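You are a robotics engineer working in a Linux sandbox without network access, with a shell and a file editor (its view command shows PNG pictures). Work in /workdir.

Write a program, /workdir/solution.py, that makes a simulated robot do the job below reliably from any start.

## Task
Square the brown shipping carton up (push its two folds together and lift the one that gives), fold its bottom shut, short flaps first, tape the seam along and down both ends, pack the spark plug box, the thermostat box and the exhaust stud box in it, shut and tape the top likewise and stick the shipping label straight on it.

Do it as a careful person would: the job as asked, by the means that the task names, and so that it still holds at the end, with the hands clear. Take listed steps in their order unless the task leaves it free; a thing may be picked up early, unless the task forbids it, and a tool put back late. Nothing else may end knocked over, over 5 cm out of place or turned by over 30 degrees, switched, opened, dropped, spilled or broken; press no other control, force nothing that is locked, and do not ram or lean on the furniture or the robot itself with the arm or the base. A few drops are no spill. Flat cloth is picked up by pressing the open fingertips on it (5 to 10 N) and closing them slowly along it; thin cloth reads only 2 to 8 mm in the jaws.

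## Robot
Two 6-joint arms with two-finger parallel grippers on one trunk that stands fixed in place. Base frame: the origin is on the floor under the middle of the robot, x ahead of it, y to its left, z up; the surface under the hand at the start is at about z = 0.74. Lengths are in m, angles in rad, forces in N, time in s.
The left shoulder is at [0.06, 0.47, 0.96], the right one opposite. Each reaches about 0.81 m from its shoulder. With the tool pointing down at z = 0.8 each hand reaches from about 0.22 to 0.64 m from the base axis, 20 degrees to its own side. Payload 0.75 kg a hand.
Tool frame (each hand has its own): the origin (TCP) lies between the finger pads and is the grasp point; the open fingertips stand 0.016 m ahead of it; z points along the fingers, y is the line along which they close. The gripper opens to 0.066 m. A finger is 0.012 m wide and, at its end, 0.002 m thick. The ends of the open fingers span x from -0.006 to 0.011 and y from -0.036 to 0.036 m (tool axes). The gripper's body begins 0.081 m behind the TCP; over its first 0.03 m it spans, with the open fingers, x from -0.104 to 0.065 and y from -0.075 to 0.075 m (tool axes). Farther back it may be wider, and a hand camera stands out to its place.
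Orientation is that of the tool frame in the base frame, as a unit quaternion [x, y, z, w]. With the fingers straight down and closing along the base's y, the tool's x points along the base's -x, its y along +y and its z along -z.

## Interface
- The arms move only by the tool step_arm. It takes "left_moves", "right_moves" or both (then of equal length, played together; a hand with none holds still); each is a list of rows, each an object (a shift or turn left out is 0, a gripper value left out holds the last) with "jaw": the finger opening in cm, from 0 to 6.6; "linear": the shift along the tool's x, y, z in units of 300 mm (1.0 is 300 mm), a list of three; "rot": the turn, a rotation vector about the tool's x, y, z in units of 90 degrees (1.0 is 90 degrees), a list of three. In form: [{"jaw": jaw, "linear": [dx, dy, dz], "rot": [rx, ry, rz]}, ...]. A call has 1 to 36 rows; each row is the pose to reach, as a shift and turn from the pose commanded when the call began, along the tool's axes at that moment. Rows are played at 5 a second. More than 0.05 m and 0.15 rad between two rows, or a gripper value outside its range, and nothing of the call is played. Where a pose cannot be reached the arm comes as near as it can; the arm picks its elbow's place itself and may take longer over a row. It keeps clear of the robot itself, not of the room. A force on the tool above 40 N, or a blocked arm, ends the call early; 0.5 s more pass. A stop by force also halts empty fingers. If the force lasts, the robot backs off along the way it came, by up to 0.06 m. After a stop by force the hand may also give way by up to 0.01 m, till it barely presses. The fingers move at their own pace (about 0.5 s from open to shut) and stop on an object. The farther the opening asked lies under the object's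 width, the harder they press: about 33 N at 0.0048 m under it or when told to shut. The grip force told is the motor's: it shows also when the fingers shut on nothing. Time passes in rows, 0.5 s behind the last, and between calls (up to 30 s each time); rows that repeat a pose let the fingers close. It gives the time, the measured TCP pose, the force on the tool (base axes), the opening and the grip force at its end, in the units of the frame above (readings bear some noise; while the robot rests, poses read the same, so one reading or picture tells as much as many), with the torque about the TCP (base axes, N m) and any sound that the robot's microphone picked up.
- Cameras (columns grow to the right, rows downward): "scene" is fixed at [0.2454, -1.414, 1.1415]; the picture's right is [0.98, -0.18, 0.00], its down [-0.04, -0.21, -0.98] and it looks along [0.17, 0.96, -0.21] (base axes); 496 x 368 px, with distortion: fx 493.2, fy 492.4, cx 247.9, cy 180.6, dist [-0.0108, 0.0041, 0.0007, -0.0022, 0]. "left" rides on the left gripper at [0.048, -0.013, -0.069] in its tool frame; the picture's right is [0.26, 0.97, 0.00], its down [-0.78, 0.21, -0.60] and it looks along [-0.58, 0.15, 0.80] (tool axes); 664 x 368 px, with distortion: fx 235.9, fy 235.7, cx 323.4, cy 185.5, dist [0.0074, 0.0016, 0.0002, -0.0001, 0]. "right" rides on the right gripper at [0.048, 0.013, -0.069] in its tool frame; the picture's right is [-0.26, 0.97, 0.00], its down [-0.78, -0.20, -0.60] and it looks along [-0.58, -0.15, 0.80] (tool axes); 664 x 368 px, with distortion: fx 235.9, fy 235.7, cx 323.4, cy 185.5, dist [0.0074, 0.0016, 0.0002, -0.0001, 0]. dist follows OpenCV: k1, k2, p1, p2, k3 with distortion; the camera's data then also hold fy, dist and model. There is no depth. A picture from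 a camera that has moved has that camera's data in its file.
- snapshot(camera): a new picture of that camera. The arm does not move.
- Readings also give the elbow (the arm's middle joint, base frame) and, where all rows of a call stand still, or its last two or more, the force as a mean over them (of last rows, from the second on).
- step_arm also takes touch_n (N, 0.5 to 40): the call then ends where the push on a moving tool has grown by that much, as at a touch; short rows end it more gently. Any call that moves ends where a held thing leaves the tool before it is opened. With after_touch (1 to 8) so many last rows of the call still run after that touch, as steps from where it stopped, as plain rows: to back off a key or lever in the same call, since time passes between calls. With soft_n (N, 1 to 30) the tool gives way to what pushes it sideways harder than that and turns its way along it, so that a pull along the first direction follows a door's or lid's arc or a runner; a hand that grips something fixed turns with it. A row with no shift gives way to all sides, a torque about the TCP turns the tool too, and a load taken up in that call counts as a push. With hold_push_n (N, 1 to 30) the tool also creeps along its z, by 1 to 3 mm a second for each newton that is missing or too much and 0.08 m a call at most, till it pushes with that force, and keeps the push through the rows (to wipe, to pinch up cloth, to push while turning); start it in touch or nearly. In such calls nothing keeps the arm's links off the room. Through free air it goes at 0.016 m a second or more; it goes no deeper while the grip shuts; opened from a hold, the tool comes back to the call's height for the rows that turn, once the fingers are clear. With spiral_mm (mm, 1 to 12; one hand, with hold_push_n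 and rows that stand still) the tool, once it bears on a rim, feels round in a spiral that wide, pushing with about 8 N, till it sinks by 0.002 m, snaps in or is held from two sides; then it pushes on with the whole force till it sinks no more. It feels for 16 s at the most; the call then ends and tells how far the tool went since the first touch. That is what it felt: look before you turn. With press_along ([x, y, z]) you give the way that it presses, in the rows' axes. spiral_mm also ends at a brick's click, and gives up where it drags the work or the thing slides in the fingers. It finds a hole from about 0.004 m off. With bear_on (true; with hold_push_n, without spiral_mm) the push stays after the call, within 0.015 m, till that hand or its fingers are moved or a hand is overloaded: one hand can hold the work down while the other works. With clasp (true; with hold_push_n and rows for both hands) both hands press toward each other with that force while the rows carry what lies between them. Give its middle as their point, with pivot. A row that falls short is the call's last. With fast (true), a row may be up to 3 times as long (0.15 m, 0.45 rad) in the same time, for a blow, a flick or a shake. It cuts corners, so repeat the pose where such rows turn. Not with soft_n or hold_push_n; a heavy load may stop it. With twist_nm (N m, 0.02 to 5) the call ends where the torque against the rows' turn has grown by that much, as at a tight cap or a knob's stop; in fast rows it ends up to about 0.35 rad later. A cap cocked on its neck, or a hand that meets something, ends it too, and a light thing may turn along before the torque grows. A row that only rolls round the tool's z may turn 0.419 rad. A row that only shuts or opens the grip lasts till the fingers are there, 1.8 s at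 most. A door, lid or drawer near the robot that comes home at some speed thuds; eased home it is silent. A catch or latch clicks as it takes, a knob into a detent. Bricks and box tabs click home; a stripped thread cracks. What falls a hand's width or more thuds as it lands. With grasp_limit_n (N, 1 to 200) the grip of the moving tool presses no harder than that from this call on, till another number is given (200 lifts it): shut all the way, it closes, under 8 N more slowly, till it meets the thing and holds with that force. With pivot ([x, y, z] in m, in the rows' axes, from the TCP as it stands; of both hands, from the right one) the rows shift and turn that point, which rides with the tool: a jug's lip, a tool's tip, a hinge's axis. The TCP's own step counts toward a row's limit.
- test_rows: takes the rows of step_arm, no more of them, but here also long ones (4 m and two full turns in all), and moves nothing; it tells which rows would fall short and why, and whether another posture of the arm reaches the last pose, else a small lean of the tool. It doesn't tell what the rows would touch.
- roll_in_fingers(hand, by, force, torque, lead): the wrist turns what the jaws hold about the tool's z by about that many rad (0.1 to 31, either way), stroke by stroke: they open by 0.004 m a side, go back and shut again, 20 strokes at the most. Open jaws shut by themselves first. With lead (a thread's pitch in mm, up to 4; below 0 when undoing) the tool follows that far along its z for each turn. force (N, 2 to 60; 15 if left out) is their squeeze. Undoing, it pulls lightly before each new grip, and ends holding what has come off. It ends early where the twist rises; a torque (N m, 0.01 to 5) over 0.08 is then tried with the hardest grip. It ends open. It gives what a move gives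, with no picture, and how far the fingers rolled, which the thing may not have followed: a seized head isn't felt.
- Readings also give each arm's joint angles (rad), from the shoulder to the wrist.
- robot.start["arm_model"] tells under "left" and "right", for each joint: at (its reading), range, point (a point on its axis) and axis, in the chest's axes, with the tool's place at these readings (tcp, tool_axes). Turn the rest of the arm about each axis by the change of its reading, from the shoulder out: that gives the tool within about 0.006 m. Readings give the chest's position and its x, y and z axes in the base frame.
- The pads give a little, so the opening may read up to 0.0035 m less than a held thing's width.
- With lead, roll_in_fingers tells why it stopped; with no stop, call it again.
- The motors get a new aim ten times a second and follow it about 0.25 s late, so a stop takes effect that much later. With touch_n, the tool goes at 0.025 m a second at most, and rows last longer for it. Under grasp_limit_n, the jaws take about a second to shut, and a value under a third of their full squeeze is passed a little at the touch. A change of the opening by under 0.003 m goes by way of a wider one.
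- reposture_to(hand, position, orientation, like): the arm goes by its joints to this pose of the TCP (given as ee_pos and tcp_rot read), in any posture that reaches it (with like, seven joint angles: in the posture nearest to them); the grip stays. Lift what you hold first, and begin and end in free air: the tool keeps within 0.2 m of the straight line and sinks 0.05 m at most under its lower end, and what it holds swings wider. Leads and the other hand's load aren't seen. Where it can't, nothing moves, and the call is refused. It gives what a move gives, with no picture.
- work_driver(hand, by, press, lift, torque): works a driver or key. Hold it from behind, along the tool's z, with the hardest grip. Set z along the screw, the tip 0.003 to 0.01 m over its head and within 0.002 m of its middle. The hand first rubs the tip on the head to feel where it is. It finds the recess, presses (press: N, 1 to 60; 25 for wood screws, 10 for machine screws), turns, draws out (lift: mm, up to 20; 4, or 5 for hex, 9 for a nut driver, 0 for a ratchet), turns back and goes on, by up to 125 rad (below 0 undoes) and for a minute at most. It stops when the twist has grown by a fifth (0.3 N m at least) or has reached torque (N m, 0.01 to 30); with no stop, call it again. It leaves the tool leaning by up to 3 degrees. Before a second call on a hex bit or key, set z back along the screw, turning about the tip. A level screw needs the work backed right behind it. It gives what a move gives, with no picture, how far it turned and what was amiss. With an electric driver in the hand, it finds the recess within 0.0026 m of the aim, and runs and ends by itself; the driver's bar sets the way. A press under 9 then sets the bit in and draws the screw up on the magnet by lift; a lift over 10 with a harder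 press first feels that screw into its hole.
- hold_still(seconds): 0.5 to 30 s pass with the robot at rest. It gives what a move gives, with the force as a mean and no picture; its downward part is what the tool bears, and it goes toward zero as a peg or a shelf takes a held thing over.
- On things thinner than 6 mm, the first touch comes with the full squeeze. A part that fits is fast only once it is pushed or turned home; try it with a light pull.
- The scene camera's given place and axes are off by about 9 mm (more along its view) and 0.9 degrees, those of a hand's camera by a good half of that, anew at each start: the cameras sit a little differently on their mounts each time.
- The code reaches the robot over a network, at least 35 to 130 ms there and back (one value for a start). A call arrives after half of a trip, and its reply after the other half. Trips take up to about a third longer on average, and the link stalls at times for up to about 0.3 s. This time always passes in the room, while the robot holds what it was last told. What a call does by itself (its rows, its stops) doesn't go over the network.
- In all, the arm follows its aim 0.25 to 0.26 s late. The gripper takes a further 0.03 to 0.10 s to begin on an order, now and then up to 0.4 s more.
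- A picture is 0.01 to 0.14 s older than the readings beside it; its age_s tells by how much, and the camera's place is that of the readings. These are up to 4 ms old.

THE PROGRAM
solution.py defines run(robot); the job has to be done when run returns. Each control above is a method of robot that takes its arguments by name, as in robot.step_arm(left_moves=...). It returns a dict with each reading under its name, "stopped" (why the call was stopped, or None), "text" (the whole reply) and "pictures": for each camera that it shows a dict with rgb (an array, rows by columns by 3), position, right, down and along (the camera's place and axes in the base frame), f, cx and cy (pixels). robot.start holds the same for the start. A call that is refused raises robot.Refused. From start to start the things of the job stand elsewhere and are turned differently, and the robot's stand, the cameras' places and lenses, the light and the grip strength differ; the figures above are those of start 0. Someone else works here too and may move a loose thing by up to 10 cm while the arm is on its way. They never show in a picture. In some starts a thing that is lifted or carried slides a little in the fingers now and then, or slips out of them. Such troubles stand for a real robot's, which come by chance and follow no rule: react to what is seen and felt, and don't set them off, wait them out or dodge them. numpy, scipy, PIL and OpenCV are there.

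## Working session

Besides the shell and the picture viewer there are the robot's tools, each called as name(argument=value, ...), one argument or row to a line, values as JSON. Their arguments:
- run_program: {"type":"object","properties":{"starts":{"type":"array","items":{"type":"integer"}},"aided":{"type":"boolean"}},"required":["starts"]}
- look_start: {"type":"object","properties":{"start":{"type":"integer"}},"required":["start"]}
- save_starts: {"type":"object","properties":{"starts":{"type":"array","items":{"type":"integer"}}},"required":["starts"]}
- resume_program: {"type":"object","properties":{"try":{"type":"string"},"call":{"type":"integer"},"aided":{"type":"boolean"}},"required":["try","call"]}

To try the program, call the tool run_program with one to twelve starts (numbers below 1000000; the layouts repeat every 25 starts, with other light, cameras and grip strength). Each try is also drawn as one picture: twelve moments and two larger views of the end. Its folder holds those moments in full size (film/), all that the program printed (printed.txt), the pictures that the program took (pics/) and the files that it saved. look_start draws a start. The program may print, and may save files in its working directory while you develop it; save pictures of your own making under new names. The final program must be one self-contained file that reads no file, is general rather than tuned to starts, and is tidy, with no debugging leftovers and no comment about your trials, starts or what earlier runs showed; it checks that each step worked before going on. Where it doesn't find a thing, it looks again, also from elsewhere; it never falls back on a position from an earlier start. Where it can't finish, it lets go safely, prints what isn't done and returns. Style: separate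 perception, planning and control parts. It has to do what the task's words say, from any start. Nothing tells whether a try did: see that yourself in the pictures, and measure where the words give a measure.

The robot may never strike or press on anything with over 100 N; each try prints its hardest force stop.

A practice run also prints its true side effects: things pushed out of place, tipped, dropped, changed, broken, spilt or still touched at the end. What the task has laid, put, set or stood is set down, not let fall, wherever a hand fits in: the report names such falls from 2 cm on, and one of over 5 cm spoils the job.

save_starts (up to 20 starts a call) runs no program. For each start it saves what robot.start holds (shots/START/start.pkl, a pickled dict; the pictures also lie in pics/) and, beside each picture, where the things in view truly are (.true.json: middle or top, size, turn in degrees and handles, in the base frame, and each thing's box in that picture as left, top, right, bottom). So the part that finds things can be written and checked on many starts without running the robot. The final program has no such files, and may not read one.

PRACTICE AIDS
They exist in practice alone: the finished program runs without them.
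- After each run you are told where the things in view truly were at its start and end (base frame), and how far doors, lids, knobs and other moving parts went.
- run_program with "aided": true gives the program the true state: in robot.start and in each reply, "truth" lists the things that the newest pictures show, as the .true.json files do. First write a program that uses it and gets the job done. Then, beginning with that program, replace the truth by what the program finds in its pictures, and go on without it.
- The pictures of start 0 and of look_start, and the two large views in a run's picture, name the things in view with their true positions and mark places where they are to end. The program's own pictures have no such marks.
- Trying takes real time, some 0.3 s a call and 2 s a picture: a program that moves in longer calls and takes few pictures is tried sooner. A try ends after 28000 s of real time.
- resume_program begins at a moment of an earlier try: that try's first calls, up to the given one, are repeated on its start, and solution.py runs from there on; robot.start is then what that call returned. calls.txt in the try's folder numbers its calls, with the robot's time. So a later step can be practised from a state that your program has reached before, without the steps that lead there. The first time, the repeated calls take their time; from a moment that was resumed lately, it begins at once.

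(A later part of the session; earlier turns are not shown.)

```bash
cd /workdir && sed -n 1,310p src/p_job.py
```

```text
# =============================================================================
# The job
# =============================================================================

STAYS_OPEN = 50 * DEG
CREASING_TIME = 6.0
FULL_TAIL, LEAST_TAIL = 0.051, 0.033
# A picture that shows something quite unexpected can also make a fit break down.
TROUBLES = (Failure, ArithmeticError, LookupError, ValueError, cv2.error)


class Job:
    """The steps of the job. Each looks before it acts and checks its result, so that it can be tried again."""

    def __init__(self, robot):
        self.world = World()
        self.pilot = Pilot(robot, self.world)
        self.lookout = Lookout(self.pilot, self.world)
        self.left, self.right = self.arms = self.pilot.arms
        self.squaring_station = self.folding_station = self.taping_station = None
        self.grasp = self.gun_home = self.labelling = None
        self.manoeuvres = []
        self.squeeze = 0.022
        self.jammed = self.gun_is_out = False

    def steps(self):
        closing = [("fold the short flaps", self.fold_short_flaps), ("fold the long flaps", self.fold_long_flaps),
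                   ("tape the seam", self.tape_seam)]
        return [("look over the table", self.lay_out), ("square the carton up", self.square_up),
                ("stand the carton up", self.stand_up), *((f"{what} of the bottom", step) for what, step in closing),
                ("turn the carton over", self.turn_over), ("spread the top flaps", self.splay),
                *((f"pack the {name}", partial(self.pack, name)) for name in PACKING),
                *((f"{what} of the top", step) for what, step in closing), ("stick the label on", self.stick_label)]

    def insist(self, step, tries=5):
        for left in reversed(range(tries)):
            try:
                self.put_back()
                return step()
            except TROUBLES as trouble:
                note("TROUBLE", repr(trouble)[:90], where())
                print(f"Trouble: {trouble}.")
                self.withdraw()
                if not left:
                    raise

    def withdraw(self):
        """Draw the hands away from whatever they were doing."""
        self.pilot.halt()
        self.lookout.in_doubt = True
        for arm in self.arms:
            with suppress(Failure):
                self.pilot.retreat([arm], 0.04, 0.03)

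    def put_back(self):
        """Return a box or the tape gun that a failed try has left in a hand or out of its place."""
        if self.world.carried and self.grasp.arm.held_width:
            self.set_down(self.grasp.arm, self.grasp.pose, HOVER, JAW_OPEN)
        self.world.carried = None
        if self.gun_is_out:
            self.return_gun()

    def leave(self):
        """Set down what the hands still hold and take them clear."""
        for chore in (self.put_back, self.put_back, partial(self.pilot.begin, {})):
            try:
                chore()
            except TROUBLES:
                self.withdraw()

    # ---- making room

    def lay_out(self):
        self.lookout.survey()
        world, arms, self.gun_home = self.world, self.arms, self.world.gun
        self.taping_station, taping = plan_taping_station(arms, world.table, world.furniture)
        self.folding_station, folding = plan_folding_station(arms, world.table, world.fixtures, self.taping_station)
        self.squaring_station, squaring = plan_squaring_station(arms, world.table, world.fixtures, self.folding_station)
        self.manoeuvres = taping + folding + squaring
        probe("survey")

    def clear_table(self, manoeuvres):
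        """Put aside the boxes that are in the way of these manoeuvres."""
        for _ in range(8):
            plan = plan_clearing(self.arms, self.world, manoeuvres, self.folding_station)
            if not plan:
                return
            name, grasp, place = plan
            grasp = grasp.adapted(self.lookout.goods(name))
            if grasp:
                self.take(name, grasp)
                self.set_down(grasp.arm, place.pose @ grasp.hold, HOVER, JAW_OPEN)
                self.world.goods[name] = place
                probe(name)
        raise Failure("the boxes do not stay out of the way")

    def take(self, name, grasp):
        pilot, arm = self.pilot, grasp.arm
        pilot.begin({arm: [grasp.pose + HOVER * EZ, grasp.pose]}, jaws={arm: JAW_OPEN}, within=0.003)
        seen = find_goods(name, [pilot.look(arm)], self.world.table)
        probe(name, seen)
        if seen and not grasp.adapted(seen):
            self.world.goods[name] = seen
            raise Failure(f"the {name} has been moved")
        pilot.travel({arm: grasp.pose}, SLOW, within=0.002)
        pilot.seize(arm, name, grasp.box.size[0], 0.007, JAW_OPEN)
        self.grasp, self.world.carried = grasp, name
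        arm.load = Block(grasp.hold.inverse(), grasp.box.size + 0.01).spheres
        pilot.move({arm: grasp.pose + HOVER * EZ})

    def set_down(self, arm, pose, height, jaw):
        """Lower a box from this height until it rests on something, and let it go."""
        pilot = self.pilot
        pilot.go({arm: [pose + height * EZ, pose]}, within=0.003)
        pilot.travel({arm: pose + 0.045 * EZ}, BRISK, within=0.002)
        for above in (0.022, 0):
            pilot.move({arm: pose + above * EZ}, SLOW)
            if arm.lag[2] < -0.01:
                pilot.move({arm: arm.aim - (arm.lag[2] + 0.003) * EZ}, SLOW)
                break
        pilot.grip(arm, jaw)
        self.world.carried = None
        pilot.move({arm: [arm.aim @ Pose(-0.025 * EZ), pose + height * EZ]})

    # ---- erecting the carton

    def place_flat_carton(self):
        """Slide the flat carton to where both hands can work on it; gives its pose."""
        world, pilot, flat = self.world, self.pilot, self.lookout.calibration.carton
        for _ in range(7):
            self.clear_table(self.manoeuvres + list(slidings(self.arms, world, flat, self.squaring_station)))
            flat = self.lookout.flat_carton(flat)
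            shift, turn = flat.gap(self.squaring_station)
            if shift < 0.02 and turn < 5 * DEG:
                return flat
            plan = plan_sliding(self.arms, world, flat, self.squaring_station)
            pilot.begin(plan.ways, jaws=plan.jaws)
            self.lookout.confirm_carton(next(iter(plan.ways)))
            if isinstance(plan, Shifting):
                self.bear(plan, 0.008, [(1, SLOW)], rises=(0.002, 0.004))
                pilot.retreat(self.arms, 0.0, 0.05)
            else:
                arm, way = plan.arm, plan.ways[plan.arm]
                rise = (pilot.touch_table({arm: way[1]})[0] + 0.003) * EZ
                pilot.queue({arm: way[1] + rise}, SLOW)
                pilot.queue({arm: plan.push(0) + rise}, SLOW)
                pilot.move({arm: lambda share: plan.push(share) + rise}, SLOW)
                pilot.move({arm: [plan.push(1, 0.015) + rise, way[-1]]})
            flat = plan.goal
        raise Failure("the flat carton does not slide into place")

    def square_up(self):
        carton = self.lookout.known_carton() if self.lookout.foreseen else self.world.carton
        if carton.skew < STAYS_OPEN:
            carton = self.open_carton(self.place_flat_carton() if carton.skew < 10 * DEG else flat_under(carton))
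        if carton.skew < STAYS_OPEN:
            raise Failure("the carton has not stayed open")

    def open_carton(self, flat):
        """Push the folds together, lift the one that gives and bend the carton past square; gives the carton."""
        pilot, (left, right) = self.pilot, self.arms
        plan = Squaring(self.arms, flat)
        pilot.begin(plan.ways, jaws=plan.jaws)
        self.lookout.confirm_carton(left)
        self.lookout.foreseen = [opened_up := Squaring.result(flat)]
        left_height, right_height = pilot.touch_table({left: plan.stop(0.011, 0), right: plan.push(0.014, 0)})
        pilot.queue({left: plan.stop(0.001, left_height)}, CREEP)
        pilot.move({left: plan.stop(0.001, left_height - 0.002)}, CREEP)
        pilot.travel({right: plan.push(0.008, right_height + 0.008)}, CREEP, within=0.001)
        pilot.move({right: plan.push(-0.011, right_height + 0.009)}, CREEP)
        met = flat.local(right.pose(plan.LIFTING_TIP))[0] - FLAT_HALF
        probe("state", "met", round(met, 4), round(left_height, 4), round(right_height, 4))
        felt = Squaring(self.arms, flat @ Pose((met, 0, right_height)))
        self.squeeze += 0.003
        pilot.move({right: felt.push(-self.squeeze, 0.019)}, CREEP / 2)
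        probe("state", "squeezed")
        for start, end in pairwise(vec(6, 20, 45, 75, 94) * DEG):
            pilot.move({left: plan.stop(0.001, left_height + 0.002 * min(1.5, end) - 0.001, end),
                        right: span(partial(felt.lift, squeeze=self.squeeze), start, end)}, SLOW)
            probe("state", "lift")
        pilot.queue({right: span(lambda lean: felt.lift(94 * DEG, lean=lean), 0, 31 * DEG)}, SLOW)
        pilot.move({right: felt.bend(0)}, CREEP)
        pilot.queue({left: plan.ways[left][-1]})
        for stage in range(5):
            pilot.move({right: span(felt.bend, stage, stage + 1)}, SLOW)
            probe("state", "bend")
        pilot.retreat([right], 0.0, 0.06)
        return self.lookout.carton(opened_up)

    def stand_up(self):
        pilot, carton = self.pilot, self.lookout.known_carton()
        if carton.upright:
            return
        plan = plan_standing(self.arms, self.world.things, carton, self.folding_station)
        arm, way = plan.arm, plan.ways[plan.arm]
        pilot.begin(plan.ways, jaws=plan.jaws)
        self.lookout.confirm_carton(arm)
        pilot.travel({arm: way[1]}, SLOW, within=0.002)
        pilot.queue({arm: plan.hold(0)}, SLOW, jaws={arm: 0.012})
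        pilot.seize(arm, "flap", BOARD, 0.0025, plan.jaws[arm])
        probe("state", "pinched", arm.name, arm.opening)
        self.lookout.foreseen = plan.cartons[-1:]
        try:
            pilot.move({arm: plan.hold})
            pilot.move({arm: plan.hold(1) - (plan.LIFT + 0.001) * EZ}, CREEP)
            probe("state", "stood")
        finally:
            pilot.grip(arm, 0.04)
        pilot.move({arm: way[-1]})
        if not self.lookout.carton(plan.cartons[-1]).upright:
            raise Failure("the carton does not stand")

    # ---- moving it between the hands

    def bear(self, plan, squeeze, legs, rises=()):
        """Clasp the carton, take it through the plan's stages, each leg at its speed, and let go.
        Fingertips that start on the table first rise off it, where they would jam."""
        gap, start = self.pilot.clasp(plan, squeeze), 0
        rises = {arm: (rise - min(0, arm.lag[2])) * EZ for arm, rise in zip(self.arms, rises)}

        def pose(arm, stage):
            return plan.clasp(arm, stage, gap) + rises.get(arm, 0)
        probe("state", "clasped", round(gap, 4))
        self.pilot.queue({arm: pose(arm, 0) for arm in rises}, CREEP)
        for end, speed in legs:
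            self.pilot.move({arm: span(partial(pose, arm), start, end) for arm in self.arms}, speed)
            probe("state", "borne")
            start = end
        self.pilot.move({arm: plan.ways[arm][-1] + rises.get(arm, 0) for arm in self.arms}, SLOW)

    def bring_to(self, station, within=0.02, work=None):
        """Carry the upright carton to a station, unless it is there or the work can be done where it is; gives the carton."""
        for firmer in (0, 0.005, 0.009):
            carton = self.lookout.known_carton()
            shift, turn = station_of(carton).gap(station)
            if max(shift, 0.2 * turn) < within or work and work(self.arms, carton).merit(self.world.things) > 0.3:
                return carton
            plan = plan_carrying(self.arms, self.world.things, carton, station)
            self.pilot.begin(plan.ways, jaws=plan.jaws)
            self.lookout.confirm_carton(self.left)
            self.bear(plan, 0.016 - 0.002 * len(self.world.goods) + firmer, [(1, SLOW)])
            self.lookout.carton(plan.cartons[-1].resting())
        raise Failure("the carton does not follow the hands")

    def turn_over(self):
        if self.lookout.known_carton().flaps[1].min() > SHUT_FLAP:
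            return
        plan = plan_turning(self.arms, self.world.things, self.bring_to(self.taping_station, 0.03), self.folding_station)
        self.pilot.begin(plan.ways, jaws=plan.jaws)
        self.lookout.confirm_carton(self.left)
        self.lookout.foreseen = [turned := plan.cartons[-1].turned_over().resting()]
        self.bear(plan, 0.016, [(1, SLOW), (5, BRISK), (6, CREEP)])
        if self.lookout.carton(turned).flaps[1].min() < SHUT_FLAP:
            raise Failure("the carton has not turned over")

    # ---- flaps

    def swing_flaps(self, plan, start, end, rounds=0):
        paths = {arm: span(partial(plan.push, arm), start, end) for arm in self.arms}
        self.pilot.press(paths, rounds) if rounds else self.pilot.move(paths, SLOW)
        probe("state", "swing", round(end / DEG))

    def reach_flaps(self, plan):
        self.pilot.begin(plan.ways, jaws=plan.jaws)
        self.lookout.confirm_carton(self.left)
        self.pilot.travel({arm: way[1] for arm, way in plan.ways.items()}, BRISK, within=0.002)
        self.pilot.queue({arm: plan.push(arm, plan.start) for arm in self.arms}, SLOW)

    def fold_short_flaps(self):
        carton = self.bring_to(self.folding_station, 0.03, ShortFolding)
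        plan = ShortFolding(self.arms, carton)
        self.reach_flaps(plan)
        self.swing_flaps(plan, 0, np.pi / 2, 2)
        self.swing_flaps(plan, np.pi / 2, plan.OVERBEND, 2)
        self.pilot.pause(CREASING_TIME)
        self.swing_flaps(plan, plan.OVERBEND, 70 * DEG)
        self.pilot.retreat(self.arms, 0.06, 0.0)
        squared = Carton(carton.pose, np.pi / 2, carton.flaps)
        if self.lookout.carton(squared.folded(np.pi / 2, carton.flaps[0, 0])).flaps[0, 1::2].min() < 45 * DEG:
            raise Failure("a short flap has sprung open")

    def fold_long_flaps(self):
        """They jam on a short flap that has sprung up a little; the next try then folds the short ones again."""
        if self.jammed and self.lookout.known_carton().flaps[0, ::2].max() < 20 * DEG:
            self.fold_short_flaps()
        carton = self.bring_to(self.folding_station, 0.03)
        plan = LongFolding(self.arms, carton)
        self.reach_flaps(plan)
        self.swing_flaps(plan, plan.start, 0)
        self.jammed = True
        self.swing_flaps(plan, 0, 100 * DEG)
        self.jammed = False
        self.pilot.pause(CREASING_TIME)
        self.swing_flaps(plan, 100 * DEG, 40 * DEG)
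        self.pilot.retreat(self.arms, 0.0, 0.04)
        if self.lookout.carton(carton.folded(np.pi / 2, 48 * DEG)).flaps[0].min() < 30 * DEG:
            raise Failure("a long flap has sprung open")

    def splay(self):
        carton = self.bring_to(self.folding_station)
        plan = Splaying(self.arms, carton)
        self.reach_flaps(plan)
        self.swing_flaps(plan, 0, plan.OVERBEND, 1)
        self.swing_flaps(plan, plan.OVERBEND, -30 * DEG)
        self.pilot.retreat(self.arms, 0.0, 0.05)
        if self.lookout.carton(carton.folded(0, plan.REST)).flaps[0, ::2].max() > -35 * DEG:
            raise Failure("a long flap has not stayed out")
```

```bash
cd /workdir && sed -n 310,600p src/p_job.py; cat src/q_run.py
```

```text
    # ---- packing

    def pack(self, name):
        world, lookout = self.world, self.lookout
        if not (lookout.in_doubt and lookout.packed(name)):
            self.put_in(name, self.bring_to(self.folding_station, 0.035))
            if not lookout.packed(name):
                raise Failure(f"the {name} is not in the carton")
        probe(name, None, "packed")
        del world.goods[name]

    def put_in(self, name, carton):
        box = self.lookout.goods(name)
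        plan = plan_packing(self.arms[:1], box, name, carton, self.world.obstacles(box))
        if not plan:
            self.clear_table(self.manoeuvres)
            raise Failure(f"the {name} could not be packed from where it was")
        grasp, pose = plan
        self.take(name, grasp)
        self.pilot.go({grasp.arm: [pose + 0.16 * EZ, pose]})
        self.lookout.confirm_carton(grasp.arm)
        self.set_down(grasp.arm, pose, 0.16, box.size[0] + 0.008)

    # ---- taping

    def tape_seam(self):
        """A strip that leaves a gap or runs only part of the way down an end gets another laid over it."""
        if not (self.lookout.in_doubt and self.lookout.taped(FULL_TAIL)):
            self.lay_strip()
            if not self.lookout.taped(FULL_TAIL):
                self.lay_strip()
                if not self.lookout.taped(LEAST_TAIL):
                    raise Failure("the tape does not cover the seam and both ends")

    def lay_strip(self):
        plan = Taping(self.arms, self.bring_to(self.taping_station, 0.015))
        gun = self.lookout.gun()
        self.take_gun(gun, plan.postures[self.right][1])
        if gun_offset(gun, self.gun_home) > 0.04:  # somebody has given it a new place
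            self.gun_home = gun
        self.pilot.go({self.right: plan.ways[self.right]}, BRISK, within=0.002)
        plan = Taping(self.arms, self.world.carton, self.lookout.gun_in_hand(plan))
        self.hold_flaps(plan)
        self.anchor_tape(plan)
        self.lay_tape(plan)
        self.cut_tape(plan, self.lay_tail(plan))
        self.return_gun()

    def take_gun(self, gun, bend=None):
        pilot, arm, way = self.pilot, self.right, Taping.taking(gun)
        self.gun_is_out = True
        pilot.go({arm: way}, jaws={arm: 0.044}, bend=bend)
        if not gun_lies_at(pilot.look(arm), gun):
            raise Failure("the tape gun has been moved")
        pilot.travel({arm: way[1]}, SLOW, within=0.001)
        pilot.seize(arm, "tape gun's handle", 0.022, 0.004, 0.044)
        arm.load, self.world.gun = GUN.at(Taping.GRIP.inverse()), None
        pilot.move({arm: way[1] + 0.06 * EZ}, SLOW)

    def return_gun(self):
        world, arm = self.world, self.right
        for _ in range(4):
            if arm.held_width:
                self.set_gun_down()
            gun = self.lookout.gun()
            if gun_offset(gun, self.gun_home) < 0.032:
                self.gun_is_out = False
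                return
            obstacles = world.furniture + world.carton.panels()
            if gun.R[2, 2] > 0 and room(arm, Taping.taking(gun), obstacles, 0.044) > 0.007:
                self.take_gun(gun)
            else:
                self.right_gun(plan_righting(arm, obstacles, gun, self.gun_home))
        raise Failure("the tape gun is not back in its place")

    def right_gun(self, plan):
        pilot, arm = self.pilot, self.right
        way, laying = plan.ways[arm], plan.laying.ways[arm]
        pilot.begin(plan.ways, jaws=plan.jaws, bend=plan.postures[arm][1])
        pilot.travel({arm: way[1]}, SLOW, within=0.002)
        pilot.seize(arm, "tape gun's handle", 0.026, 0.008, plan.jaws[arm])
        try:
            pilot.move({arm: way[2:]}, SLOW)
            arm.load, self.world.gun = plan.load, None
            pilot.go({arm: laying}, SLOW, within=0.002, bend=arm.bend)
            pilot.move({arm: laying[1:]}, SLOW)
            self.world.gun = self.gun_home
        finally:
            pilot.grip(arm, plan.jaws[arm])
        pilot.retreat([arm], 0.05, 0.0)

    def set_gun_down(self):
        pilot, arm, pose = self.pilot, self.right, self.gun_home @ Taping.GRIP
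        pilot.begin({arm: [pose + 0.07 * EZ, pose]}, BRISK, bend=arm.bend)
        pilot.move({arm: pose + 0.04 * EZ}, SLOW)
        with suppress(Blocked):
            pilot.move({arm: pose + 0.001 * EZ}, CREEP / 2, touch_n=15)
        probe("state", "gun down", (arm.pose.p - pose.p).round(3))
        pilot.grip(arm, 0.044)
        self.world.gun = self.gun_home
        pilot.move({arm: arm.aim @ Pose(-0.05 * EZ)}, SLOW)

    def hold_flaps(self, plan):
        pilot, arm = self.pilot, self.left
        pilot.go({arm: plan.ways[arm]}, within=0.002)
        self.lookout.confirm_carton(arm)
        pilot.move({arm: plan.hold_flaps(0)}, SLOW)
        pilot.grip(arm, 0.04)
        pilot.move({arm: plan.hold_flaps(plan.FIRMLY)}, CREEP)
        probe("state", "holding")
        self.world.carton = self.world.carton.folded(np.pi / 2, np.pi / 2)

    def anchor_tape(self, plan):
        """Roll the tape's end onto the carton; once it sticks, the tape is heard to rip off its roll."""
        pilot, arm = self.pilot, self.right
        for more, rips in ((0, 2), (3, 2), (5, 1), (6, 1)):
            pilot.travel({arm: plan.roller(*plan.READY)}, SLOW, within=0.002)
            plan.swing += self.lookout.roller(plan)
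            pilot.travel({arm: [plan.roller(*plan.OFF_THE_WALL), plan.roller(*plan.START)]}, SLOW, within=0.002)
            self.roll(plan, [plan.PRESSED], twist := -self.wall_twist - more)
            pilot.heard = ""
            self.roll(plan, [plan.UP], twist)
            if pilot.heard.count("rip") >= rips:
                self.roll(plan, [plan.PAST_THE_EDGE], twist)
                return
        raise Failure("the tape's end does not stick")

    def lay_tape(self, plan):
        """Roll the tape along the seam, steering by sight for as long as the left hand is ahead of the roller.
        Where the roller meets the top tells how far it is from the hand."""
        self.roll(plan, plan.ONTO_THE_TOP[:1], twist := -self.pried)
        plan.swing += self.lookout.roller(plan)
        height = self.roll(plan, plan.ONTO_THE_TOP[1:], twist)
        plan.grip -= np.clip(height - plan.ON_THE_TOP, -8, 14) / 1000 * EX
        for station in plan.TO_THE_MIDDLE:
            plan.swing += 0.7 * self.lookout.roller(plan)
            self.roll(plan, [station], twist)
        plan.swing += 0.7 * self.lookout.roller(plan)
        self.steady_carton(plan)
        self.roll(plan, plan.TO_THE_EDGE, twist)

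    def lay_tail(self, plan):
        """Roll down the far end; if the tape is not heard to unroll, again more firmly and a little aside.
        Gives the hand's twist."""
        pilot, twist = self.pilot, 2 + self.wall_twist / 2
        x, end, lean = plan.TAIL
        self.roll(plan, plan.BEYOND_THE_EDGE)
        for firmer, aside in ((0, 0), (7, -8), (11, 16)):
            plan.swing += aside
            pilot.heard = ""
            z, height = self.meet_far_wall(plan, twist, firmer)
            if height > plan.LOW_ON_THE_WALL:
                pilot.heard = ""
            for _ in range(3):
                z -= np.clip(height - end, 8, 20)
                height = self.roll(plan, [(x + firmer, z, lean)], twist)
                if height < end + 4:
                    break
            if "rip" in pilot.heard:
                break
        return twist

    def meet_far_wall(self, plan, twist, firmer):
        """Set the roller on the far wall, sinking all the while lest it ride up over the edge.
        Gives the height that it was sent to and the one that it has."""
        off, z, off_lean = plan.OFF_THE_FAR_WALL - twist * vec(0.5, 2, 0)
        x, wanted, lean = plan.ON_THE_FAR_WALL
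        for wider in (0, 14):
            height = self.roll(plan, [(off - wider, z, off_lean - wider / 2)], twist)
            z += np.clip(wanted - wider - height, -25, 15 if firmer else -5)
            height = self.roll(plan, [(x + firmer, z, lean)], twist)
            if height < plan.ON_THE_EDGE:
                break
        return z, height

    @property
    def wall_twist(self):
        """The twist that presses the roller on a wall. The fingers resist more as they are pried apart,
        so a weak grip has to be pried farther."""
        return np.interp(self.right.grip_force, (20, 26, 33), (20, 12, 8))

    @property
    def pried(self):
        """By how many degrees the gun has turned between the fingers."""
        return 5700 * (self.right.opening - self.right.held_width)

    def steady_carton(self, plan):
        """Take the left hand out of the gun's way and press it on the carton's edge."""
        pilot, arm = self.pilot, self.left
        pilot.move({arm: plan.hold_flaps(0.02) @ Pose(-0.03 * EZ)})
        pilot.go(plan.steadying.ways, jaws=plan.steadying.jaws, within=0.002)
        pilot.queue({arm: plan.steady(0)}, SLOW)
        with suppress(Blocked):
            pilot.move({arm: plan.steady(plan.FIRMLY)}, CREEP)
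        probe("state", "steady")

    def cut_tape(self, plan, twist):
        """Lean the gun back onto its blade until the tape is heard to snap, and take both hands off the carton."""
        pilot = self.pilot
        for stations in (plan.CUT, plan.CUT_HARDER) * 2:
            self.roll(plan, stations, twist)
            if pilot.heard.rfind("snap") > pilot.heard.rfind("rip"):
                break
        self.roll(plan, plan.AWAY[:1])
        pilot.move({self.right: plan.roller(*plan.AWAY[1])})
        pilot.move({self.left: plan.steady(0.03)})

    def roll(self, plan, stations, twist=0):
        """Take the roller through stations, steering it back onto the seam; gives its height at the end, in mm.
        It carries on after a stop, since the tape ties the gun to the carton until it is cut."""
        arm, across = self.right, plan.top.R[:, 1]
        for station in stations:
            aside = 0.8 * np.clip(arm.lag @ across, -0.012, 0.012)
            with suppress(Blocked):
                self.pilot.move({arm: plan.within_reach(arm, *station, twist) + aside * across}, CREEP)
            if not arm.held_width:
                raise Failure("the tape gun has slipped out of the fingers")
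            probe("roller", plan, (*station, twist))
        return 1000 * plan.top.local((arm.pose @ plan.hold(np.sign(twist) * self.pried).inverse()).p)[2]

    # ---- the label

    def stick_label(self):
        plan = self.labelling or self.peel_label()
        if plan.holder.loaded:
            self.aim_label(plan)
            self.lay_label(plan)
        else:
            self.pilot.begin({plan.presser: plan.ways[plan.presser]}, jaws={plan.presser: plan.jaws[plan.presser]})
            self.dab(plan, plan.WHILE_HELD)
        self.dab(plan, plan.WHEN_FREE)
        self.pilot.move({plan.presser: [plan.press(plan.WHEN_FREE[-1], 0.02), plan.ways[plan.presser][0]]})
        if abs(self.lookout.label_on_carton(plan).yaw) > 8 * DEG:
            print("The label is on, but not straight.")

    def peel_label(self):
        """Draw the label off the feeder; gives the plan for sticking it on."""
        self.lookout.known_carton()
        pilot, carton = self.pilot, self.bring_to(plan_labelling_station(self.arms, self.world))
        label = self.lookout.label_on_feeder()
        if not label:
            raise Failure("there is no label on the feeder")
        peeling, plan = plan_labelling(self.arms, carton, label)
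        arm, way = peeling.arm, peeling.ways[peeling.arm]
        pilot.begin(peeling.ways, jaws=peeling.jaws, within=0.002)
        pilot.travel({arm: way[1]}, SLOW, within=0.001)
        pilot.grip(arm, 0.0)
        self.labelling, arm.load = plan, Block(plan.hold.inverse() @ Pose(-0.02 * EZ), LABEL.size + 0.04 * EZ).spheres
        pilot.move({arm: way[2:]}, CREEP)
        return plan

    def aim_label(self, plan):
        """Bring the label over its spot, and see how it sits in the fingers."""
        self.pilot.go(plan.ways, BRISK, jaws=plan.jaws, within=0.002)
        hold = self.lookout.label_in_hand(plan)
        if not hold:
            if self.lookout.label_on_feeder():
                self.labelling = None
                self.pilot.grip(plan.holder, JAW_OPEN)
                raise Failure("the label has stayed on the feeder")
            self.pilot.go(plan.ways, BRISK, jaws=plan.jaws, within=0.002)
        self.lookout.confirm_carton(plan.presser)
        plan.hold = hold or plan.hold

    def lay_label(self, plan):
        """Lay the label down and press its free end on; then the holder slips out from under the other."""
        pilot, holder = self.pilot, plan.holder
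        pilot.travel({holder: plan.lay(-0.02, 0.065)}, SLOW, within=0.002)
        pilot.move({holder: [plan.lay(-0.022, 0.045), plan.lay(-0.031, 0.025), plan.lay(-0.035, 0.008)]}, CREEP)
        probe("state", "laid")
        pilot.travel({plan.presser: plan.press(plan.WHILE_HELD[0], 0.015)}, within=0.002)
        self.dab(plan, plan.WHILE_HELD)
        holder.let_go()
        pilot.move({holder: plan.lay(-0.035, 0.012)}, CREEP, jaws={holder: 0.008})
        pilot.queue({holder: plan.lay(-0.07, 0.016)}, CREEP)
        pilot.move({holder: plan.lay(-0.13, 0.04)})

    def dab(self, plan, places):
        """Press the fingertips on the label at each place; a stroke would drag the light carton along."""
        arm = plan.presser
        for x in places:
            self.pilot.queue({arm: [plan.press(plan.spot.local(arm.aim(FINGERTIP))[0], 0.008), plan.press(x, 0.008)]}, SLOW)
            self.pilot.move({arm: plan.press(x, -0.007)}, CREEP)
        probe("state", "dabbed")


def run(robot):
    job = Job(robot)
    steps = job.steps()
    try:
        while steps:
            job.insist(steps[0][1])
            del steps[0]
    except TROUBLES as trouble:
        print(f"Stopped, because {trouble}. Not done: {'; '.join(what for what, _ in steps)}.")
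    job.leave()
```

```bash
cd /workdir && cat src/m_ctrl.py src/b_kin.py
```

```text
# =============================================================================
# Control
# =============================================================================

ROW_TIME, ROWS_A_CALL = 0.2, 36
FAST, BRISK, SLOW, CREEP = 0.2, 0.12, 0.06, 0.025
TURN_RADIUS, LEAST_BEND = 0.3, 0.07


class Blocked(Failure):
    """A move was stopped or fell short."""


class Arm:
    """One arm's aim and the command that leads its soft, sticking joints there."""

    def __init__(self, name, start):
        self.name = name
        self.chain = Chain(name, start)
        self.read(start)
        self.jaw = JAW_OPEN
        self.let_go()
        self.lead = np.array([[-2.5, -50, -7, -3, -3.5, -2], [2.5, 11, 7, 3, 3.5, 2]]) * 1e-3
        self.sent = self.read_pose
        self.aim_where_it_is()

    def read(self, reply):
        self.reading = six(reply[self.name + "_joint angles"])
        self.read_pose = Pose(reply[self.name + "_ee_pos"], Rotation.from_quat(reply[self.name + "_tcp_rot"]).as_matrix())
        self.force = np.array(reply[self.name + "_wrist_force"])
        self.opening, self.grip_force = reply[self.name + "_gripper_width"], reply[self.name + "_grasp_force"]

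    def aim_where_it_is(self):
        self.queued = self.sent
        self.goal = self.reading.copy()
        self.sense = np.zeros(6)

    @property
    def pose(self):
        return self.chain.tool(self.reading + self.chain.errors[:6])

    @property
    def joints(self):
        return self.goal + self.chain.errors[:6]

    @property
    def aim(self):
        return self.chain.tool(self.joints)

    @property
    def lag(self):
        return self.aim.p - self.pose.p

    @property
    def loaded(self):
        return len(self.load.rows) > 0

    @property
    def has_lost_hold(self):
        return self.held_width is not None and self.opening < self.held_width / 2

    def let_go(self):
        self.load, self.held_width = Spheres(), None

    def row(self, pose, jaw):
        step = self.sent.inverse() @ pose
        return {"jaw": round(100 * jaw, 3), "linear": (step.p / 0.3).tolist(), "rot": (rot_vector(step.R) / (90 * DEG)).tolist()}

    def _lead_scale(self):
        """Lifting the shoulder takes the more lead the farther out the wrist is."""
        scale = np.ones((2, 6))
        scale[0, 1] = np.hypot(*(self.chain.links(self.goal)[1] - self.chain.shoulder)[:2])
        return scale

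    def command(self, joints):
        """Take these joint angles as the aim; gives the pose to command for them."""
        goal = joints - self.chain.errors[:6]
        self.sense = np.clip(self.sense + (goal - self.goal) / 0.0012, -1, 1)
        self.goal = goal
        back, forth = self.lead * self._lead_scale()
        return self.chain.tool(goal + back + (forth - back) * (self.sense + 1) / 2) - self.chain.errors[12:]

    def learn(self, gain):
        """After a move in free air, adapt the leads to how far the joints have stayed behind."""
        behind, scale = np.clip(self.goal - self.reading, -0.03, 0.03), self._lead_scale()
        for j in np.flatnonzero(np.abs(self.sense) > 0.9):
            way = int(self.sense[j] > 0)
            self.lead[way, j] += gain * behind[j] / scale[way, j]
            if j > 2:
                self.lead[1 - way, j] += 0.7 * gain * behind[j]

    @property
    def bend(self):
        return np.sign(self.joints[4])

    def track(self, path):
        """A path as a function from its share to joint angles. It is a Route, a Pose to reach in a straight line,
        a list of such Poses, or a function from the share to a Pose, which is joined from the present aim."""
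        if isinstance(path, Route):
            return path
        if isinstance(path, (Pose, list)):
            path = polyline([self.aim] + (path if isinstance(path, list) else [path]))
        bend, offset = self.bend, self.aim.p - path(0).p
        return lambda share: self.reach(path(share) + (1 - share) * offset, bend)

    def reach(self, pose, bend):
        """Joint angles for a pose; where the wrist would pass a limit, the tool is turned a little about the vertical."""
        for turn in sorted(range(-6, 7), key=abs):
            joints = self.chain.solve(Pose(pose.p, rot_z(turn * DEG) @ pose.R), bend)
            if joints is not None and np.abs(joints - self.joints).max() < 250 * DEG:
                return joints
        raise Failure(f"the {self.name} arm cannot reach {np.round(pose.p, 3)}")

    def ready_for(self, poses, bend=None):
        """Joint angles for the first pose, in a posture from which the further ones can follow."""
        if not bend or self.chain.ease(poses, bend) == -np.inf:
            ease, bend = self.chain.best_bend(poses, self.bend)
            if ease == -np.inf:
                raise Failure(f"the {self.name} arm cannot work at {np.round(poses[0].p, 3)}")
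        return self.chain.solve(poses[0], bend)


class Controller:
    """Plays paths of true tool poses on the robot and takes its pictures."""

    def __init__(self, robot):
        self.robot = robot
        self.left, self.right = self.arms = [Arm(name, robot.start) for name in ("left", "right")]
        self.rows = []
        self.heard = ""

    def _call(self, control, **arguments):
        try:
            reply = control(**arguments)
        except self.robot.Refused as refusal:
            self.halt()
            raise Failure(str(refusal)) from None
        for arm in self.arms:
            arm.read(reply)
        self.heard += str(reply.get("heard", ""))
        return reply

    def halt(self):
        self.rows = []
        for arm in self.arms:
            arm.aim_where_it_is()

    def look(self, arm):
        self.play()
        return View(self.robot.snapshot(camera=arm.name)["pictures"][arm.name], arm.chain, arm.reading)

    def queue(self, paths, speed=BRISK, jaws=None):
        """Add rows for paths that run together, {arm: path}, easing in and out."""
        tracks = {arm: arm.track(path) for arm, path in paths.items()}
        shares = np.linspace(0, 1, 49)
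        steps = np.full(48, 1e-9)
        for arm, track in tracks.items():
            joints = np.array([track(share) for share in shares])
            if np.abs(np.diff(np.vstack([arm.joints, joints]), axis=0)).max() > 0.7:
                raise Failure(f"the {arm.name} wrist would have to flip")
            poses = [arm.chain.tool(q) for q in joints]
            steps = np.max([steps, [stride(a, b) for a, b in zip(poses, poses[1:])],
                            0.15 * np.abs(np.diff(joints, axis=0)).max(1)], 0)
        marks = np.concatenate([[0], np.cumsum(steps)])
        count = int(np.ceil(marks[-1] / (speed * ROW_TIME))) + (2 if marks[-1] > 0.012 else 0)
        pace = np.minimum(1, np.minimum(np.arange(1, count + 1) / 2, np.arange(count, 0, -1) ** 1.5 / 6))
        for arm, jaw in (jaws or {}).items():
            arm.jaw = jaw
        for share in np.interp(np.cumsum(pace) / pace.sum() * marks[-1], marks, shares):
            self._add_row({arm: self._command(arm, track(share)) for arm, track in tracks.items()})

    def _command(self, arm, joints):
        """Rows cannot take the wrist through its straight position, so it hops over that."""
        bend = joints[4] - arm.chain.errors[4]
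        joints[4] += np.copysign(max(abs(bend), LEAST_BEND), bend) - bend
        if bend * arm.goal[4] < 0:
            self._reposture(arm, joints)
        return arm.command(joints)

    def _reposture(self, arm, joints):
        self.play()
        pose = arm.sent = arm.queued = arm.command(joints)
        self._call(self.robot.reposture_to, hand=arm.name, position=pose.p.tolist(), like=np.insert(arm.goal, 2, 0).tolist(),
                   orientation=Rotation.from_matrix(pose.R).as_quat().tolist())

    def _add_row(self, commands):
        gaps = [arm.queued.gap(pose) for arm, pose in commands.items()]
        parts = 1 + int(max([max(shift / 0.049, turn / 0.148) for shift, turn in gaps], default=0))
        for k in range(parts, 0, -1):
            for arm, pose in commands.items():
                arm.queued = arm.queued.toward(pose, 1 / k)
            self.rows.append([(arm.queued, arm.jaw) for arm in self.arms])

    def play(self, **options):
        """Play the queued rows. Where the robot wrongly takes a thing to have left a hand, they go on."""
        while self.rows:
            rows = self.rows[:ROWS_A_CALL]
            moves = {arm.name + "_moves": [arm.row(*row) for row in column] for arm, column in zip(self.arms, zip(*rows))}
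            reply = self._call(self.robot.step_arm, **moves, **options)
            stop = reply["stopped"] or ""
            for arm, (pose, _) in zip(self.arms, rows[-1]):
                arm.sent = arm.read_pose if stop else pose
            slip = re.search(r"row (\d+).*left the tool", stop)
            del self.rows[:max(1, int(slip[1]) - 1) if slip else ROWS_A_CALL]
            short = [arm for arm in self.arms if any(key.startswith(arm.name + " hand out of reach") for key in reply)]
            troubles = [stop] if stop and not slip else [f"the {arm.name} arm has fallen short" for arm in short]
            for arm in self.arms:
                if arm.has_lost_hold:
                    arm.let_go()
                    troubles.append(f"the {arm.name} hand has lost its hold")
            if any(troubles):
                self.halt()
                for arm in short:  # the robot's aim is now unknown, so it is set anew
                    with suppress(Failure):
                        self._reposture(arm, arm.joints)
                raise Blocked(troubles[-1])

    def move(self, paths, speed=BRISK, jaws=None, **options):
        self.queue(paths, speed, jaws)
        self.play(**options)

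    def travel(self, paths, speed=FAST, jaws=None, within=None):
        """A move through free air; with a tolerance, it is corrected until the tools are within it."""
        self.move(paths, speed, jaws)
        for _ in range(3):
            for arm in paths:
                arm.learn(0.8 if within else 0.4)
            paths = [arm for arm in paths if within and arm.pose.gap(arm.aim)[0] > within]
            if not paths:
                break
            for arm in paths:
                behind = arm.goal - arm.reading
                arm.sense = np.where(np.abs(behind) > 0.002, np.sign(behind), arm.sense)
            self._add_row({arm: arm.command(arm.joints) for arm in paths})
            self.play()

    def press(self, paths, rounds, speed=SLOW):
        """A move against a load. The aim keeps its lead on the path, and gains as much as the tool stays behind."""
        leads = {arm: arm.aim.p - path(0).p for arm, path in paths.items()}
        self.move({arm: lambda share, arm=arm: paths[arm](share) + leads[arm] for arm in paths}, speed)
        for _ in range(rounds):
            self.move({arm: path(1) + np.clip(arm.lag, -0.025, 0.025) for arm, path in paths.items()}, CREEP)

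    def pause(self, seconds):
        for _ in range(round(seconds / ROW_TIME)):
            self._add_row({})
        self.play()

    def grip(self, arm, jaw):
        """Set the fingers' opening, which lets go of what they hold."""
        arm.jaw = jaw
        arm.let_go()
        self.pause(0.4)

    def seize(self, arm, what, width, within, jaw):
        """Shut the fingers on a thing of this width; if they miss it, they open again to jaw."""
        self.grip(arm, 0.0)
        if abs(arm.opening - width) > within:
            self.grip(arm, jaw)
            raise Failure(f"the fingers missed the {what}")
        arm.held_width = arm.opening


class Pilot(Controller):
    """Takes the hands from place to place, round the things of the world."""

    def __init__(self, robot, world):
        super().__init__(robot)
        self.world = world

    def go(self, ways, speed=FAST, jaws=None, within=None, bend=None):
        """Bring each arm to the first of its poses, {arm: poses}, in a posture that suits them all."""
        for arm, jaw in (jaws or {}).items():
            arm.jaw = jaw
        goals = {arm: arm.ready_for(poses, bend) for arm, poses in ways.items()}
        for stage in plan_routes(self.arms, goals, self.world.obstacles()):
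            self.travel(stage, speed, within=within)

    def begin(self, ways, speed=FAST, jaws=None, within=None, bend=None):
        """Like go, with an idle arm taken out of the way."""
        self.go({**{arm: [rest_pose(arm.chain)] for arm in self.arms}, **ways}, speed, jaws, within, bend)

    def retreat(self, arms, back, up):
        """Draw the tools back along their axes and up, or as much of that as they can."""
        for share in (1, 0.6, 0.3):
            goals = {arm: arm.aim + share * (up * EZ - back * arm.aim.R[:, 2]) for arm in arms}
            if all(arm.chain.ease([arm.aim, goal], arm.bend) > -np.inf for arm, goal in goals.items()):
                return self.move(goals)

    def touch_table(self, poses):
        """Lower the fingertips onto the table at these poses; gives how much higher than planned each met it."""
        self.travel({arm: pose + 0.014 * EZ for arm, pose in poses.items()}, BRISK, within=0.001)
        for depth in (0.002, 0.005):
            with suppress(Blocked):
                self.move({arm: pose - depth * EZ for arm, pose in poses.items() if arm.force[2] < 18}, CREEP)
        return [(arm.pose.p - pose.p)[2] for arm, pose in poses.items()]

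    def clasp(self, plan, squeeze):
        """Close both hands on a thing until together they stay this far behind their aims; gives the aims' gap."""
        self.travel({arm: plan.clasp(arm, 0, 0.012) + 0.008 * EZ for arm in self.arms}, BRISK, within=0.002)
        self.queue({arm: plan.clasp(arm, 0, 0.01) for arm in self.arms}, SLOW)
        inward, gap = unit(plan.clasp(self.left, 0, 0).p - plan.clasp(self.left, 0, 0.01).p), 0.003 - squeeze / 2
        for _ in range(6):
            self.move({arm: plan.clasp(arm, 0, gap) for arm in self.arms}, CREEP)
            missing = squeeze - (self.left.lag - self.right.lag) @ inward
            if abs(missing) < 0.0025:
                return gap
            gap -= missing / 2
        raise Failure("the carton is not between the hands")

# =============================================================================
# Kinematics
# =============================================================================

UPPER_ARM, FOREARM, HAND = vec(0.0596, 0, 0.3), 0.3, 0.2
JOINT_MARGIN = 0.13
FINGERTIP = vec(0.003, 0, 0.016)
JAW_OPEN = 0.066
CAMERA_MOUNT = {"left": Pose((0.048, -0.013, -0.0695), rot((-0.5439, -0.418, 1.264))),
                "right": Pose((0.048, 0.013, -0.0703), rot((-0.448, -0.5821, 1.7595)))}


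def six(values):
    """The robot lists seven joints, of which the third is fixed."""
    return np.delete(np.array(values, float), 2, axis=0)


class Chain:
    """One arm's geometry, with the errors of its six joint readings, of its camera's mount and of its foot."""

    def __init__(self, name, start):
        model = start["arm_model"][name]
        self.name = name
        self.side = 1.0 if name == "left" else -1.0
        self.mirror = np.diag([1.0, -self.side, 1.0])
        self.shoulder = np.round(np.add(model["point"][1], start["chest position"]), 3)
        self.low, self.high = (six(model["range"]) + [JOINT_MARGIN, -JOINT_MARGIN]).T
        self.errors = np.zeros(15)
        self.white = None

    def links(self, q):
        """Elbow, wrist and tool pose at these joint angles."""
        R = rot_z(q[0]) @ rot_y(q[1])
        elbow = R @ UPPER_ARM
        R = R @ rot_y(q[2] - np.pi / 2)
        wrist = elbow + R[:, 0] * FOREARM
        R = R @ rot_x(q[3]) @ rot_y(q[4]) @ rot_x(q[5]) @ rot_y(np.pi / 2)
        m, s = self.mirror, self.shoulder + self.errors[12:]
        return m @ elbow + s, m @ wrist + s, Pose(m @ (wrist + R[:, 2] * HAND) + s, m @ R @ m)

    def tool(self, q):
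        return self.links(q)[2]

    def solve(self, pose, bend=1):
        """Joint angles for a tool pose with the wrist bent this way (1 or -1), or None."""
        R = self.mirror @ pose.R @ self.mirror
        w = self.mirror @ (pose.p - self.shoulder - self.errors[12:]) - R[:, 2] * HAND
        out, upper = np.hypot(w[0], w[1]), np.linalg.norm(UPPER_ARM)
        span = np.hypot(out, w[2])
        if not 0.1 < span < upper + FOREARM - 0.004:
            return None
        rise = np.arctan2(w[2], out) + np.arccos((upper**2 + span**2 - FOREARM**2) / (2 * upper * span))
        dip = np.arctan2(upper * np.sin(rise) - w[2], out - upper * np.cos(rise))
        lean = np.arctan2(UPPER_ARM[2], UPPER_ARM[0]) - rise
        W = (rot_z(heading(w)) @ rot_y(dip)).T @ R @ rot_y(-np.pi / 2)
        q = vec(heading(w), lean, dip + np.pi / 2 - lean, np.arctan2(bend * W[1, 0], -bend * W[2, 0]),
                bend * np.arccos(np.clip(W[0, 0], -1, 1)), np.arctan2(bend * W[0, 1], bend * W[0, 2]))
        return q if (q > self.low).all() and (q < self.high).all() else None

    def stretched_by(self, pose):
        """Whether the elbow is so straight at this tool pose that its friction reads like a collision."""
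        return np.linalg.norm(pose(-HAND * EZ) - self.shoulder) > 0.575

    def ease(self, poses, bend):
        """How far the arm stays from a stretched elbow, a straight wrist and its limits on a way through poses."""
        way = [self.solve(pose, bend) for pose in poses]
        if len(poses) > 1 and all(q is not None for q in way):
            way += [self.solve(a.toward(b, 0.5), bend) for a, b in zip(poses, poses[1:])]
            way[::2], way[1::2] = way[:len(poses)], way[len(poses):]
        if any(q is None for q in way) or np.abs(np.diff(way, axis=0)).max(initial=0) > 1.3:
            return -np.inf
        way = np.array(way)
        spare = np.minimum(way - self.low, self.high - way)
        spare[:, 3::2] *= np.minimum(1, np.abs(way[:, 4:5]))  # the straighter the wrist, the faster its two rolls turn
        return min(way[:, 2].min() - 55 * DEG, np.abs(way[:, 4]).min() - 8 * DEG, spare.min())

    def best_bend(self, poses, present=1):
        """The ease of a way through poses, and the wrist's bend that gives it."""
        kept, other = self.ease(poses, present), self.ease(poses, -present)
        return (kept, present) if kept > min(other, 8 * DEG) - 3 * DEG else (other, -present)

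    def mount(self, errors=None):
        e = self.errors if errors is None else errors
        nominal = CAMERA_MOUNT[self.name]
        return Pose(nominal.p + e[6:9], rot(e[9:12]) @ nominal.R)

    def camera(self, reading, errors=None):
        e = self.errors if errors is None else errors
        return self.tool(reading + e[:6]) @ self.mount(e) + (e - self.errors)[12:]
```

```bash
cd /workdir && cat dev/fw.py; python3 dev/fw.py 071 | cut -c1-260 | head -70
```

```text
import re,sys,glob,os,pickle
for d in sorted(sum([glob.glob('/workdir/runs/%s*'%a) for a in sys.argv[1:]],[])):
    if not os.path.exists(d+'/gf.txt'):
        L=pickle.load(open(d+'/log.pkl','rb'));g=[e['state']['right_grasp_force'] for e in L if .021<e['state']['right_gripper_width']<.023]
        open(d+'/gf.txt','w').write('%.1f'%sorted(g)[len(g)//2] if g else '0')
    print('==',os.path.basename(d),open(d+'/gf.txt').read());o=[];a=[]
    for l in open(d+'/out.txt'):
        m=re.match(r'\[(\d+) \d+s\] roll ([-\d,]+) (OLD)? ?K ([-\d,]+) (OLD)? ?true ([-\d,]+) read ([-\d,]+) lean ([-\d,]+) F ([-\d,]+) w([\d.]+) ?(.*)',l)
        if m:
            st=m[2].split(',');h=m[11].replace('rip','r').replace('snap','S').replace(', ','')
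            if st[1:3]==['-3','15']:a.append(h or '-')
            if st[2]=='62':o.append('[%s]off%s'%(m[1],m[6]))
            if st[2]=='69':o.append('%s L%s w%s K%s %s'%(m[6].split(',',1)[1],m[8].split(',')[0],m[10][1:],m[4].split(',')[0],h))
        elif 'out of reach' in l and o and o[-1]!='!': o.append('!')
        elif 'TAPE' in l:
            print('A',*a,'|',' | '.join(o),'=>',l.split('TAPE')[1].strip());o=[];a=[]
== 071_start43 27.9
A rr | [214]off-137,4,-16 | -8,-42 L67 w2.4 K2 r | -7,-67 L65 w3.1 K2  | [217]off-152,4,-24 | -1,-40 L62 w3.1 K2  | -4,-72 L62 w3.5 K2 r => [0.063 0.06 ]
A rr | [507]off-134,7,-14 | -3,-50 L66 w3.1 K2 r | -3,-67 L64 w3.8 K2 Sr => [0.072 0.072]
== 071_start45 28.0
A r rrr | [252]off-135,4,-17 | -12,-52 L66 w2.4 K-2 Sr | -12,-74 L65 w2.8 K-2  | [255]off-152,-1,-27 | -7,-44 L64 w2.8 K-1 r | -7,-78 L63 w3.1 K-1 r => [0.063 -0.033]
A rr | [331]off-132,3,-11 | 4,-32 L74 w2.1 K6 r | 7,-50 L74 w2.1 K10 r => [0.063 0.063]
A rr | [569]off-128,0,-17 | -5,-52 L66 w3.1 K-1 r | -12,-69 L64 w3.4 K-1 Sr => [0.072 0.072]
== 071_start46 21.0
A rr | [249]off-133,4,-19 | -6,-67 L65 w4.3 K-2  | -2,-64 L63 w4.6 K-2  | [252]off-154,8,-37 | 6,-40 L61 w5.2 K-2 r | 8,-73 L61 w5.8 K-2 r => [0.063 0.063]
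A Srrr | [460]off-127,2,-20 | -8,-61 L66 w4.0 K-1 SrSr | -6,-70 L63 w4.9 K-1  => [0.072 -0.033]
A Srr | [525]off-126,5,-14 | 1,-31 L76 w2.5 K8 r | ! | -3,-40 L75 w2.5 K9  | ! | -6,-42 L75 w2.5 K9  | ! | -6,-45 L74 w2.5 K9  | [533]off-142,7,-10 | 6,-37 L75 w2.5 K13  | ! | 3,-40 L75 w2.5 K13  | ! | 1,-43 L74 w2.5 K13  | ! | 0,-45 L74 w2.5 K13  | [541]off-1
== 071_start47 33.0
A rr | [274]off-137,5,-18 | -8,-45 L68 w2.9 K0 r | -9,-60 L67 w3.1 K0  => [0.066 0.063]
A r Srr | [508]off-124,0,-11 | 1,-23 L73 w2.2 K9  | 4,-38 L74 w2.2 K10 r | 7,-48 L73 w2.2 K10 r => [0.072 0.072]
== 071_start48 32.1
A rr | [255]off-137,5,-21 | -4,-46 L67 w2.3 K-1 r | -11,-70 L65 w2.8 K-1  | [258]off-149,4,-24 | -5,-48 L62 w3.1 K-1 r | -3,-77 L62 w3.5 K-1  => [0.063 0.063]
A rrr | [593]off-135,-2,-21 | -4,-42 L69 w2.1 K0 r | ! | -11,-58 L68 w2.3 K0  | ! | -19,-62 L67 w2.3 K0  => [0.072 0.072]
== 071_start49 24.0
A rr | [230]off-131,4,-14 | -13,-55 L68 w3.1 K0 r | -13,-71 L67 w3.5 K0  => [0.063 0.042]
A rr | [303]off-128,5,-15 | 0,-29 L76 w2.0 K9 r | 5,-47 L75 w2.0 K13 r | 7,-56 L76 w2.0 K13  => [0.063 0.063]
A Srrrr | [534]off-127,0,-17 | 1,-27 L74 w2.0 K5 r | 5,-42 L75 w2.0 K9  | 14,-44 L74 w2.0 K9 r | ! | 15,-49 L73 w2.0 K9  => [0.072 0.072]
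== 071_start52 31.0
A rr | [228]off-133,6,-15 | 3,-31 L72 w1.8 K7 r | 8,-55 L70 w2.0 K10 r | 8,-66 L70 w2.1 K10  => [0.063 0.063]
A SrSrrrr | [460]off-133,5,-18 | -3,-48 L67 w2.7 K-1 r | -9,-66 L65 w3.1 K-1 Sr => [0.072 0.072]
== 071_start54 31.0
A rr | [264]off-132,4,-15 | 2,-26 L73 w1.8 K8 r | 7,-45 L73 w1.8 K12 r | 10,-53 L73 w1.8 K12  => [0.066 0.06 ]
A rrr | [476]off-137,7,-18 | 9,-43 L68 w2.4 K3 r | 11,-58 L67 w2.7 K3 rSr => [0.072 0.072]
== 071_start57 33.0
A rr | [244]off-133,10,-19 | 6,-57 L65 w3.0 K-1 r | 6,-52 L63 w3.1 K-1  | 5,-76 L64 w3.5 K-1  => [0.063 0.06 ]
A rr | [454]off-130,2,-14 | -2,-23 L73 w2.1 K4 r | 2,-43 L73 w2.1 K6 r | 6,-49 L72 w2.1 K7 r => [0.072 0.072]
== 071_start62 33.0
A rr | [255]off-137,3,-19 | 3,-37 L69 w2.0 K2 r | 1,-60 L67 w2.6 K3 r => [0.063 0.063]
A rrr | [469]off-131,2,-16 | 0,-36 L68 w2.3 K2 r | ! | 2,-51 L67 w2.6 K2  | ! | 1,-56 L67 w2.6 K2  => [0.072 0.072]
== 071_start63 33.0
A rr | [257]off-138,3,-21 | 1,-44 L68 w2.5 K0 r | 0,-66 L66 w2.8 K0 r => [0.06 0.063]
A Srr | [493]off-120,0,0 | 4,0 L78 w2.5 K11  | -33,-54 L66 w1.9 K15  | [496]off-154,-31,-4 | -35,-38 L67 w1.9 K15  | ! | -35,-46 L67 w1.9 K15  | ! | -35,-47 L66 w1.9 K15  | ! | -34,-49 L66 w1.9 K15  | [504]off-138,-48,-2 | -47,-35 L63 w1.9 K15 S | -52,-52 L62 
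A Srr | [580]off-125,-7,-21 | -8,-29 L71 w1.6 K3 r | -3,-44 L73 w1.6 K11 r | 2,-55 L72 w1.6 K11  | ! | 4,-55 L72 w1.6 K11  => [0.072 0.072]
== 071_start65 29.0
A rrr | [265]off-138,-1,-22 | -14,-46 L66 w2.5 K-1 r | -16,-68 L65 w3.0 K-1  => [0.063 0.042]
A rr | [335]off-137,4,-18 | -6,-51 L67 w2.7 K-2 r | -12,-68 L66 w3.0 K-2  => [0.063 0.063]
A Srr | [546]off-131,2,-12 | 3,-23 L74 w2.2 K7 r | 2,-39 L74 w2.2 K9 r | ! | 4,-45 L74 w2.2 K9  | ! | 6,-49 L73 w2.2 K9  => [0.072 0.072]
```

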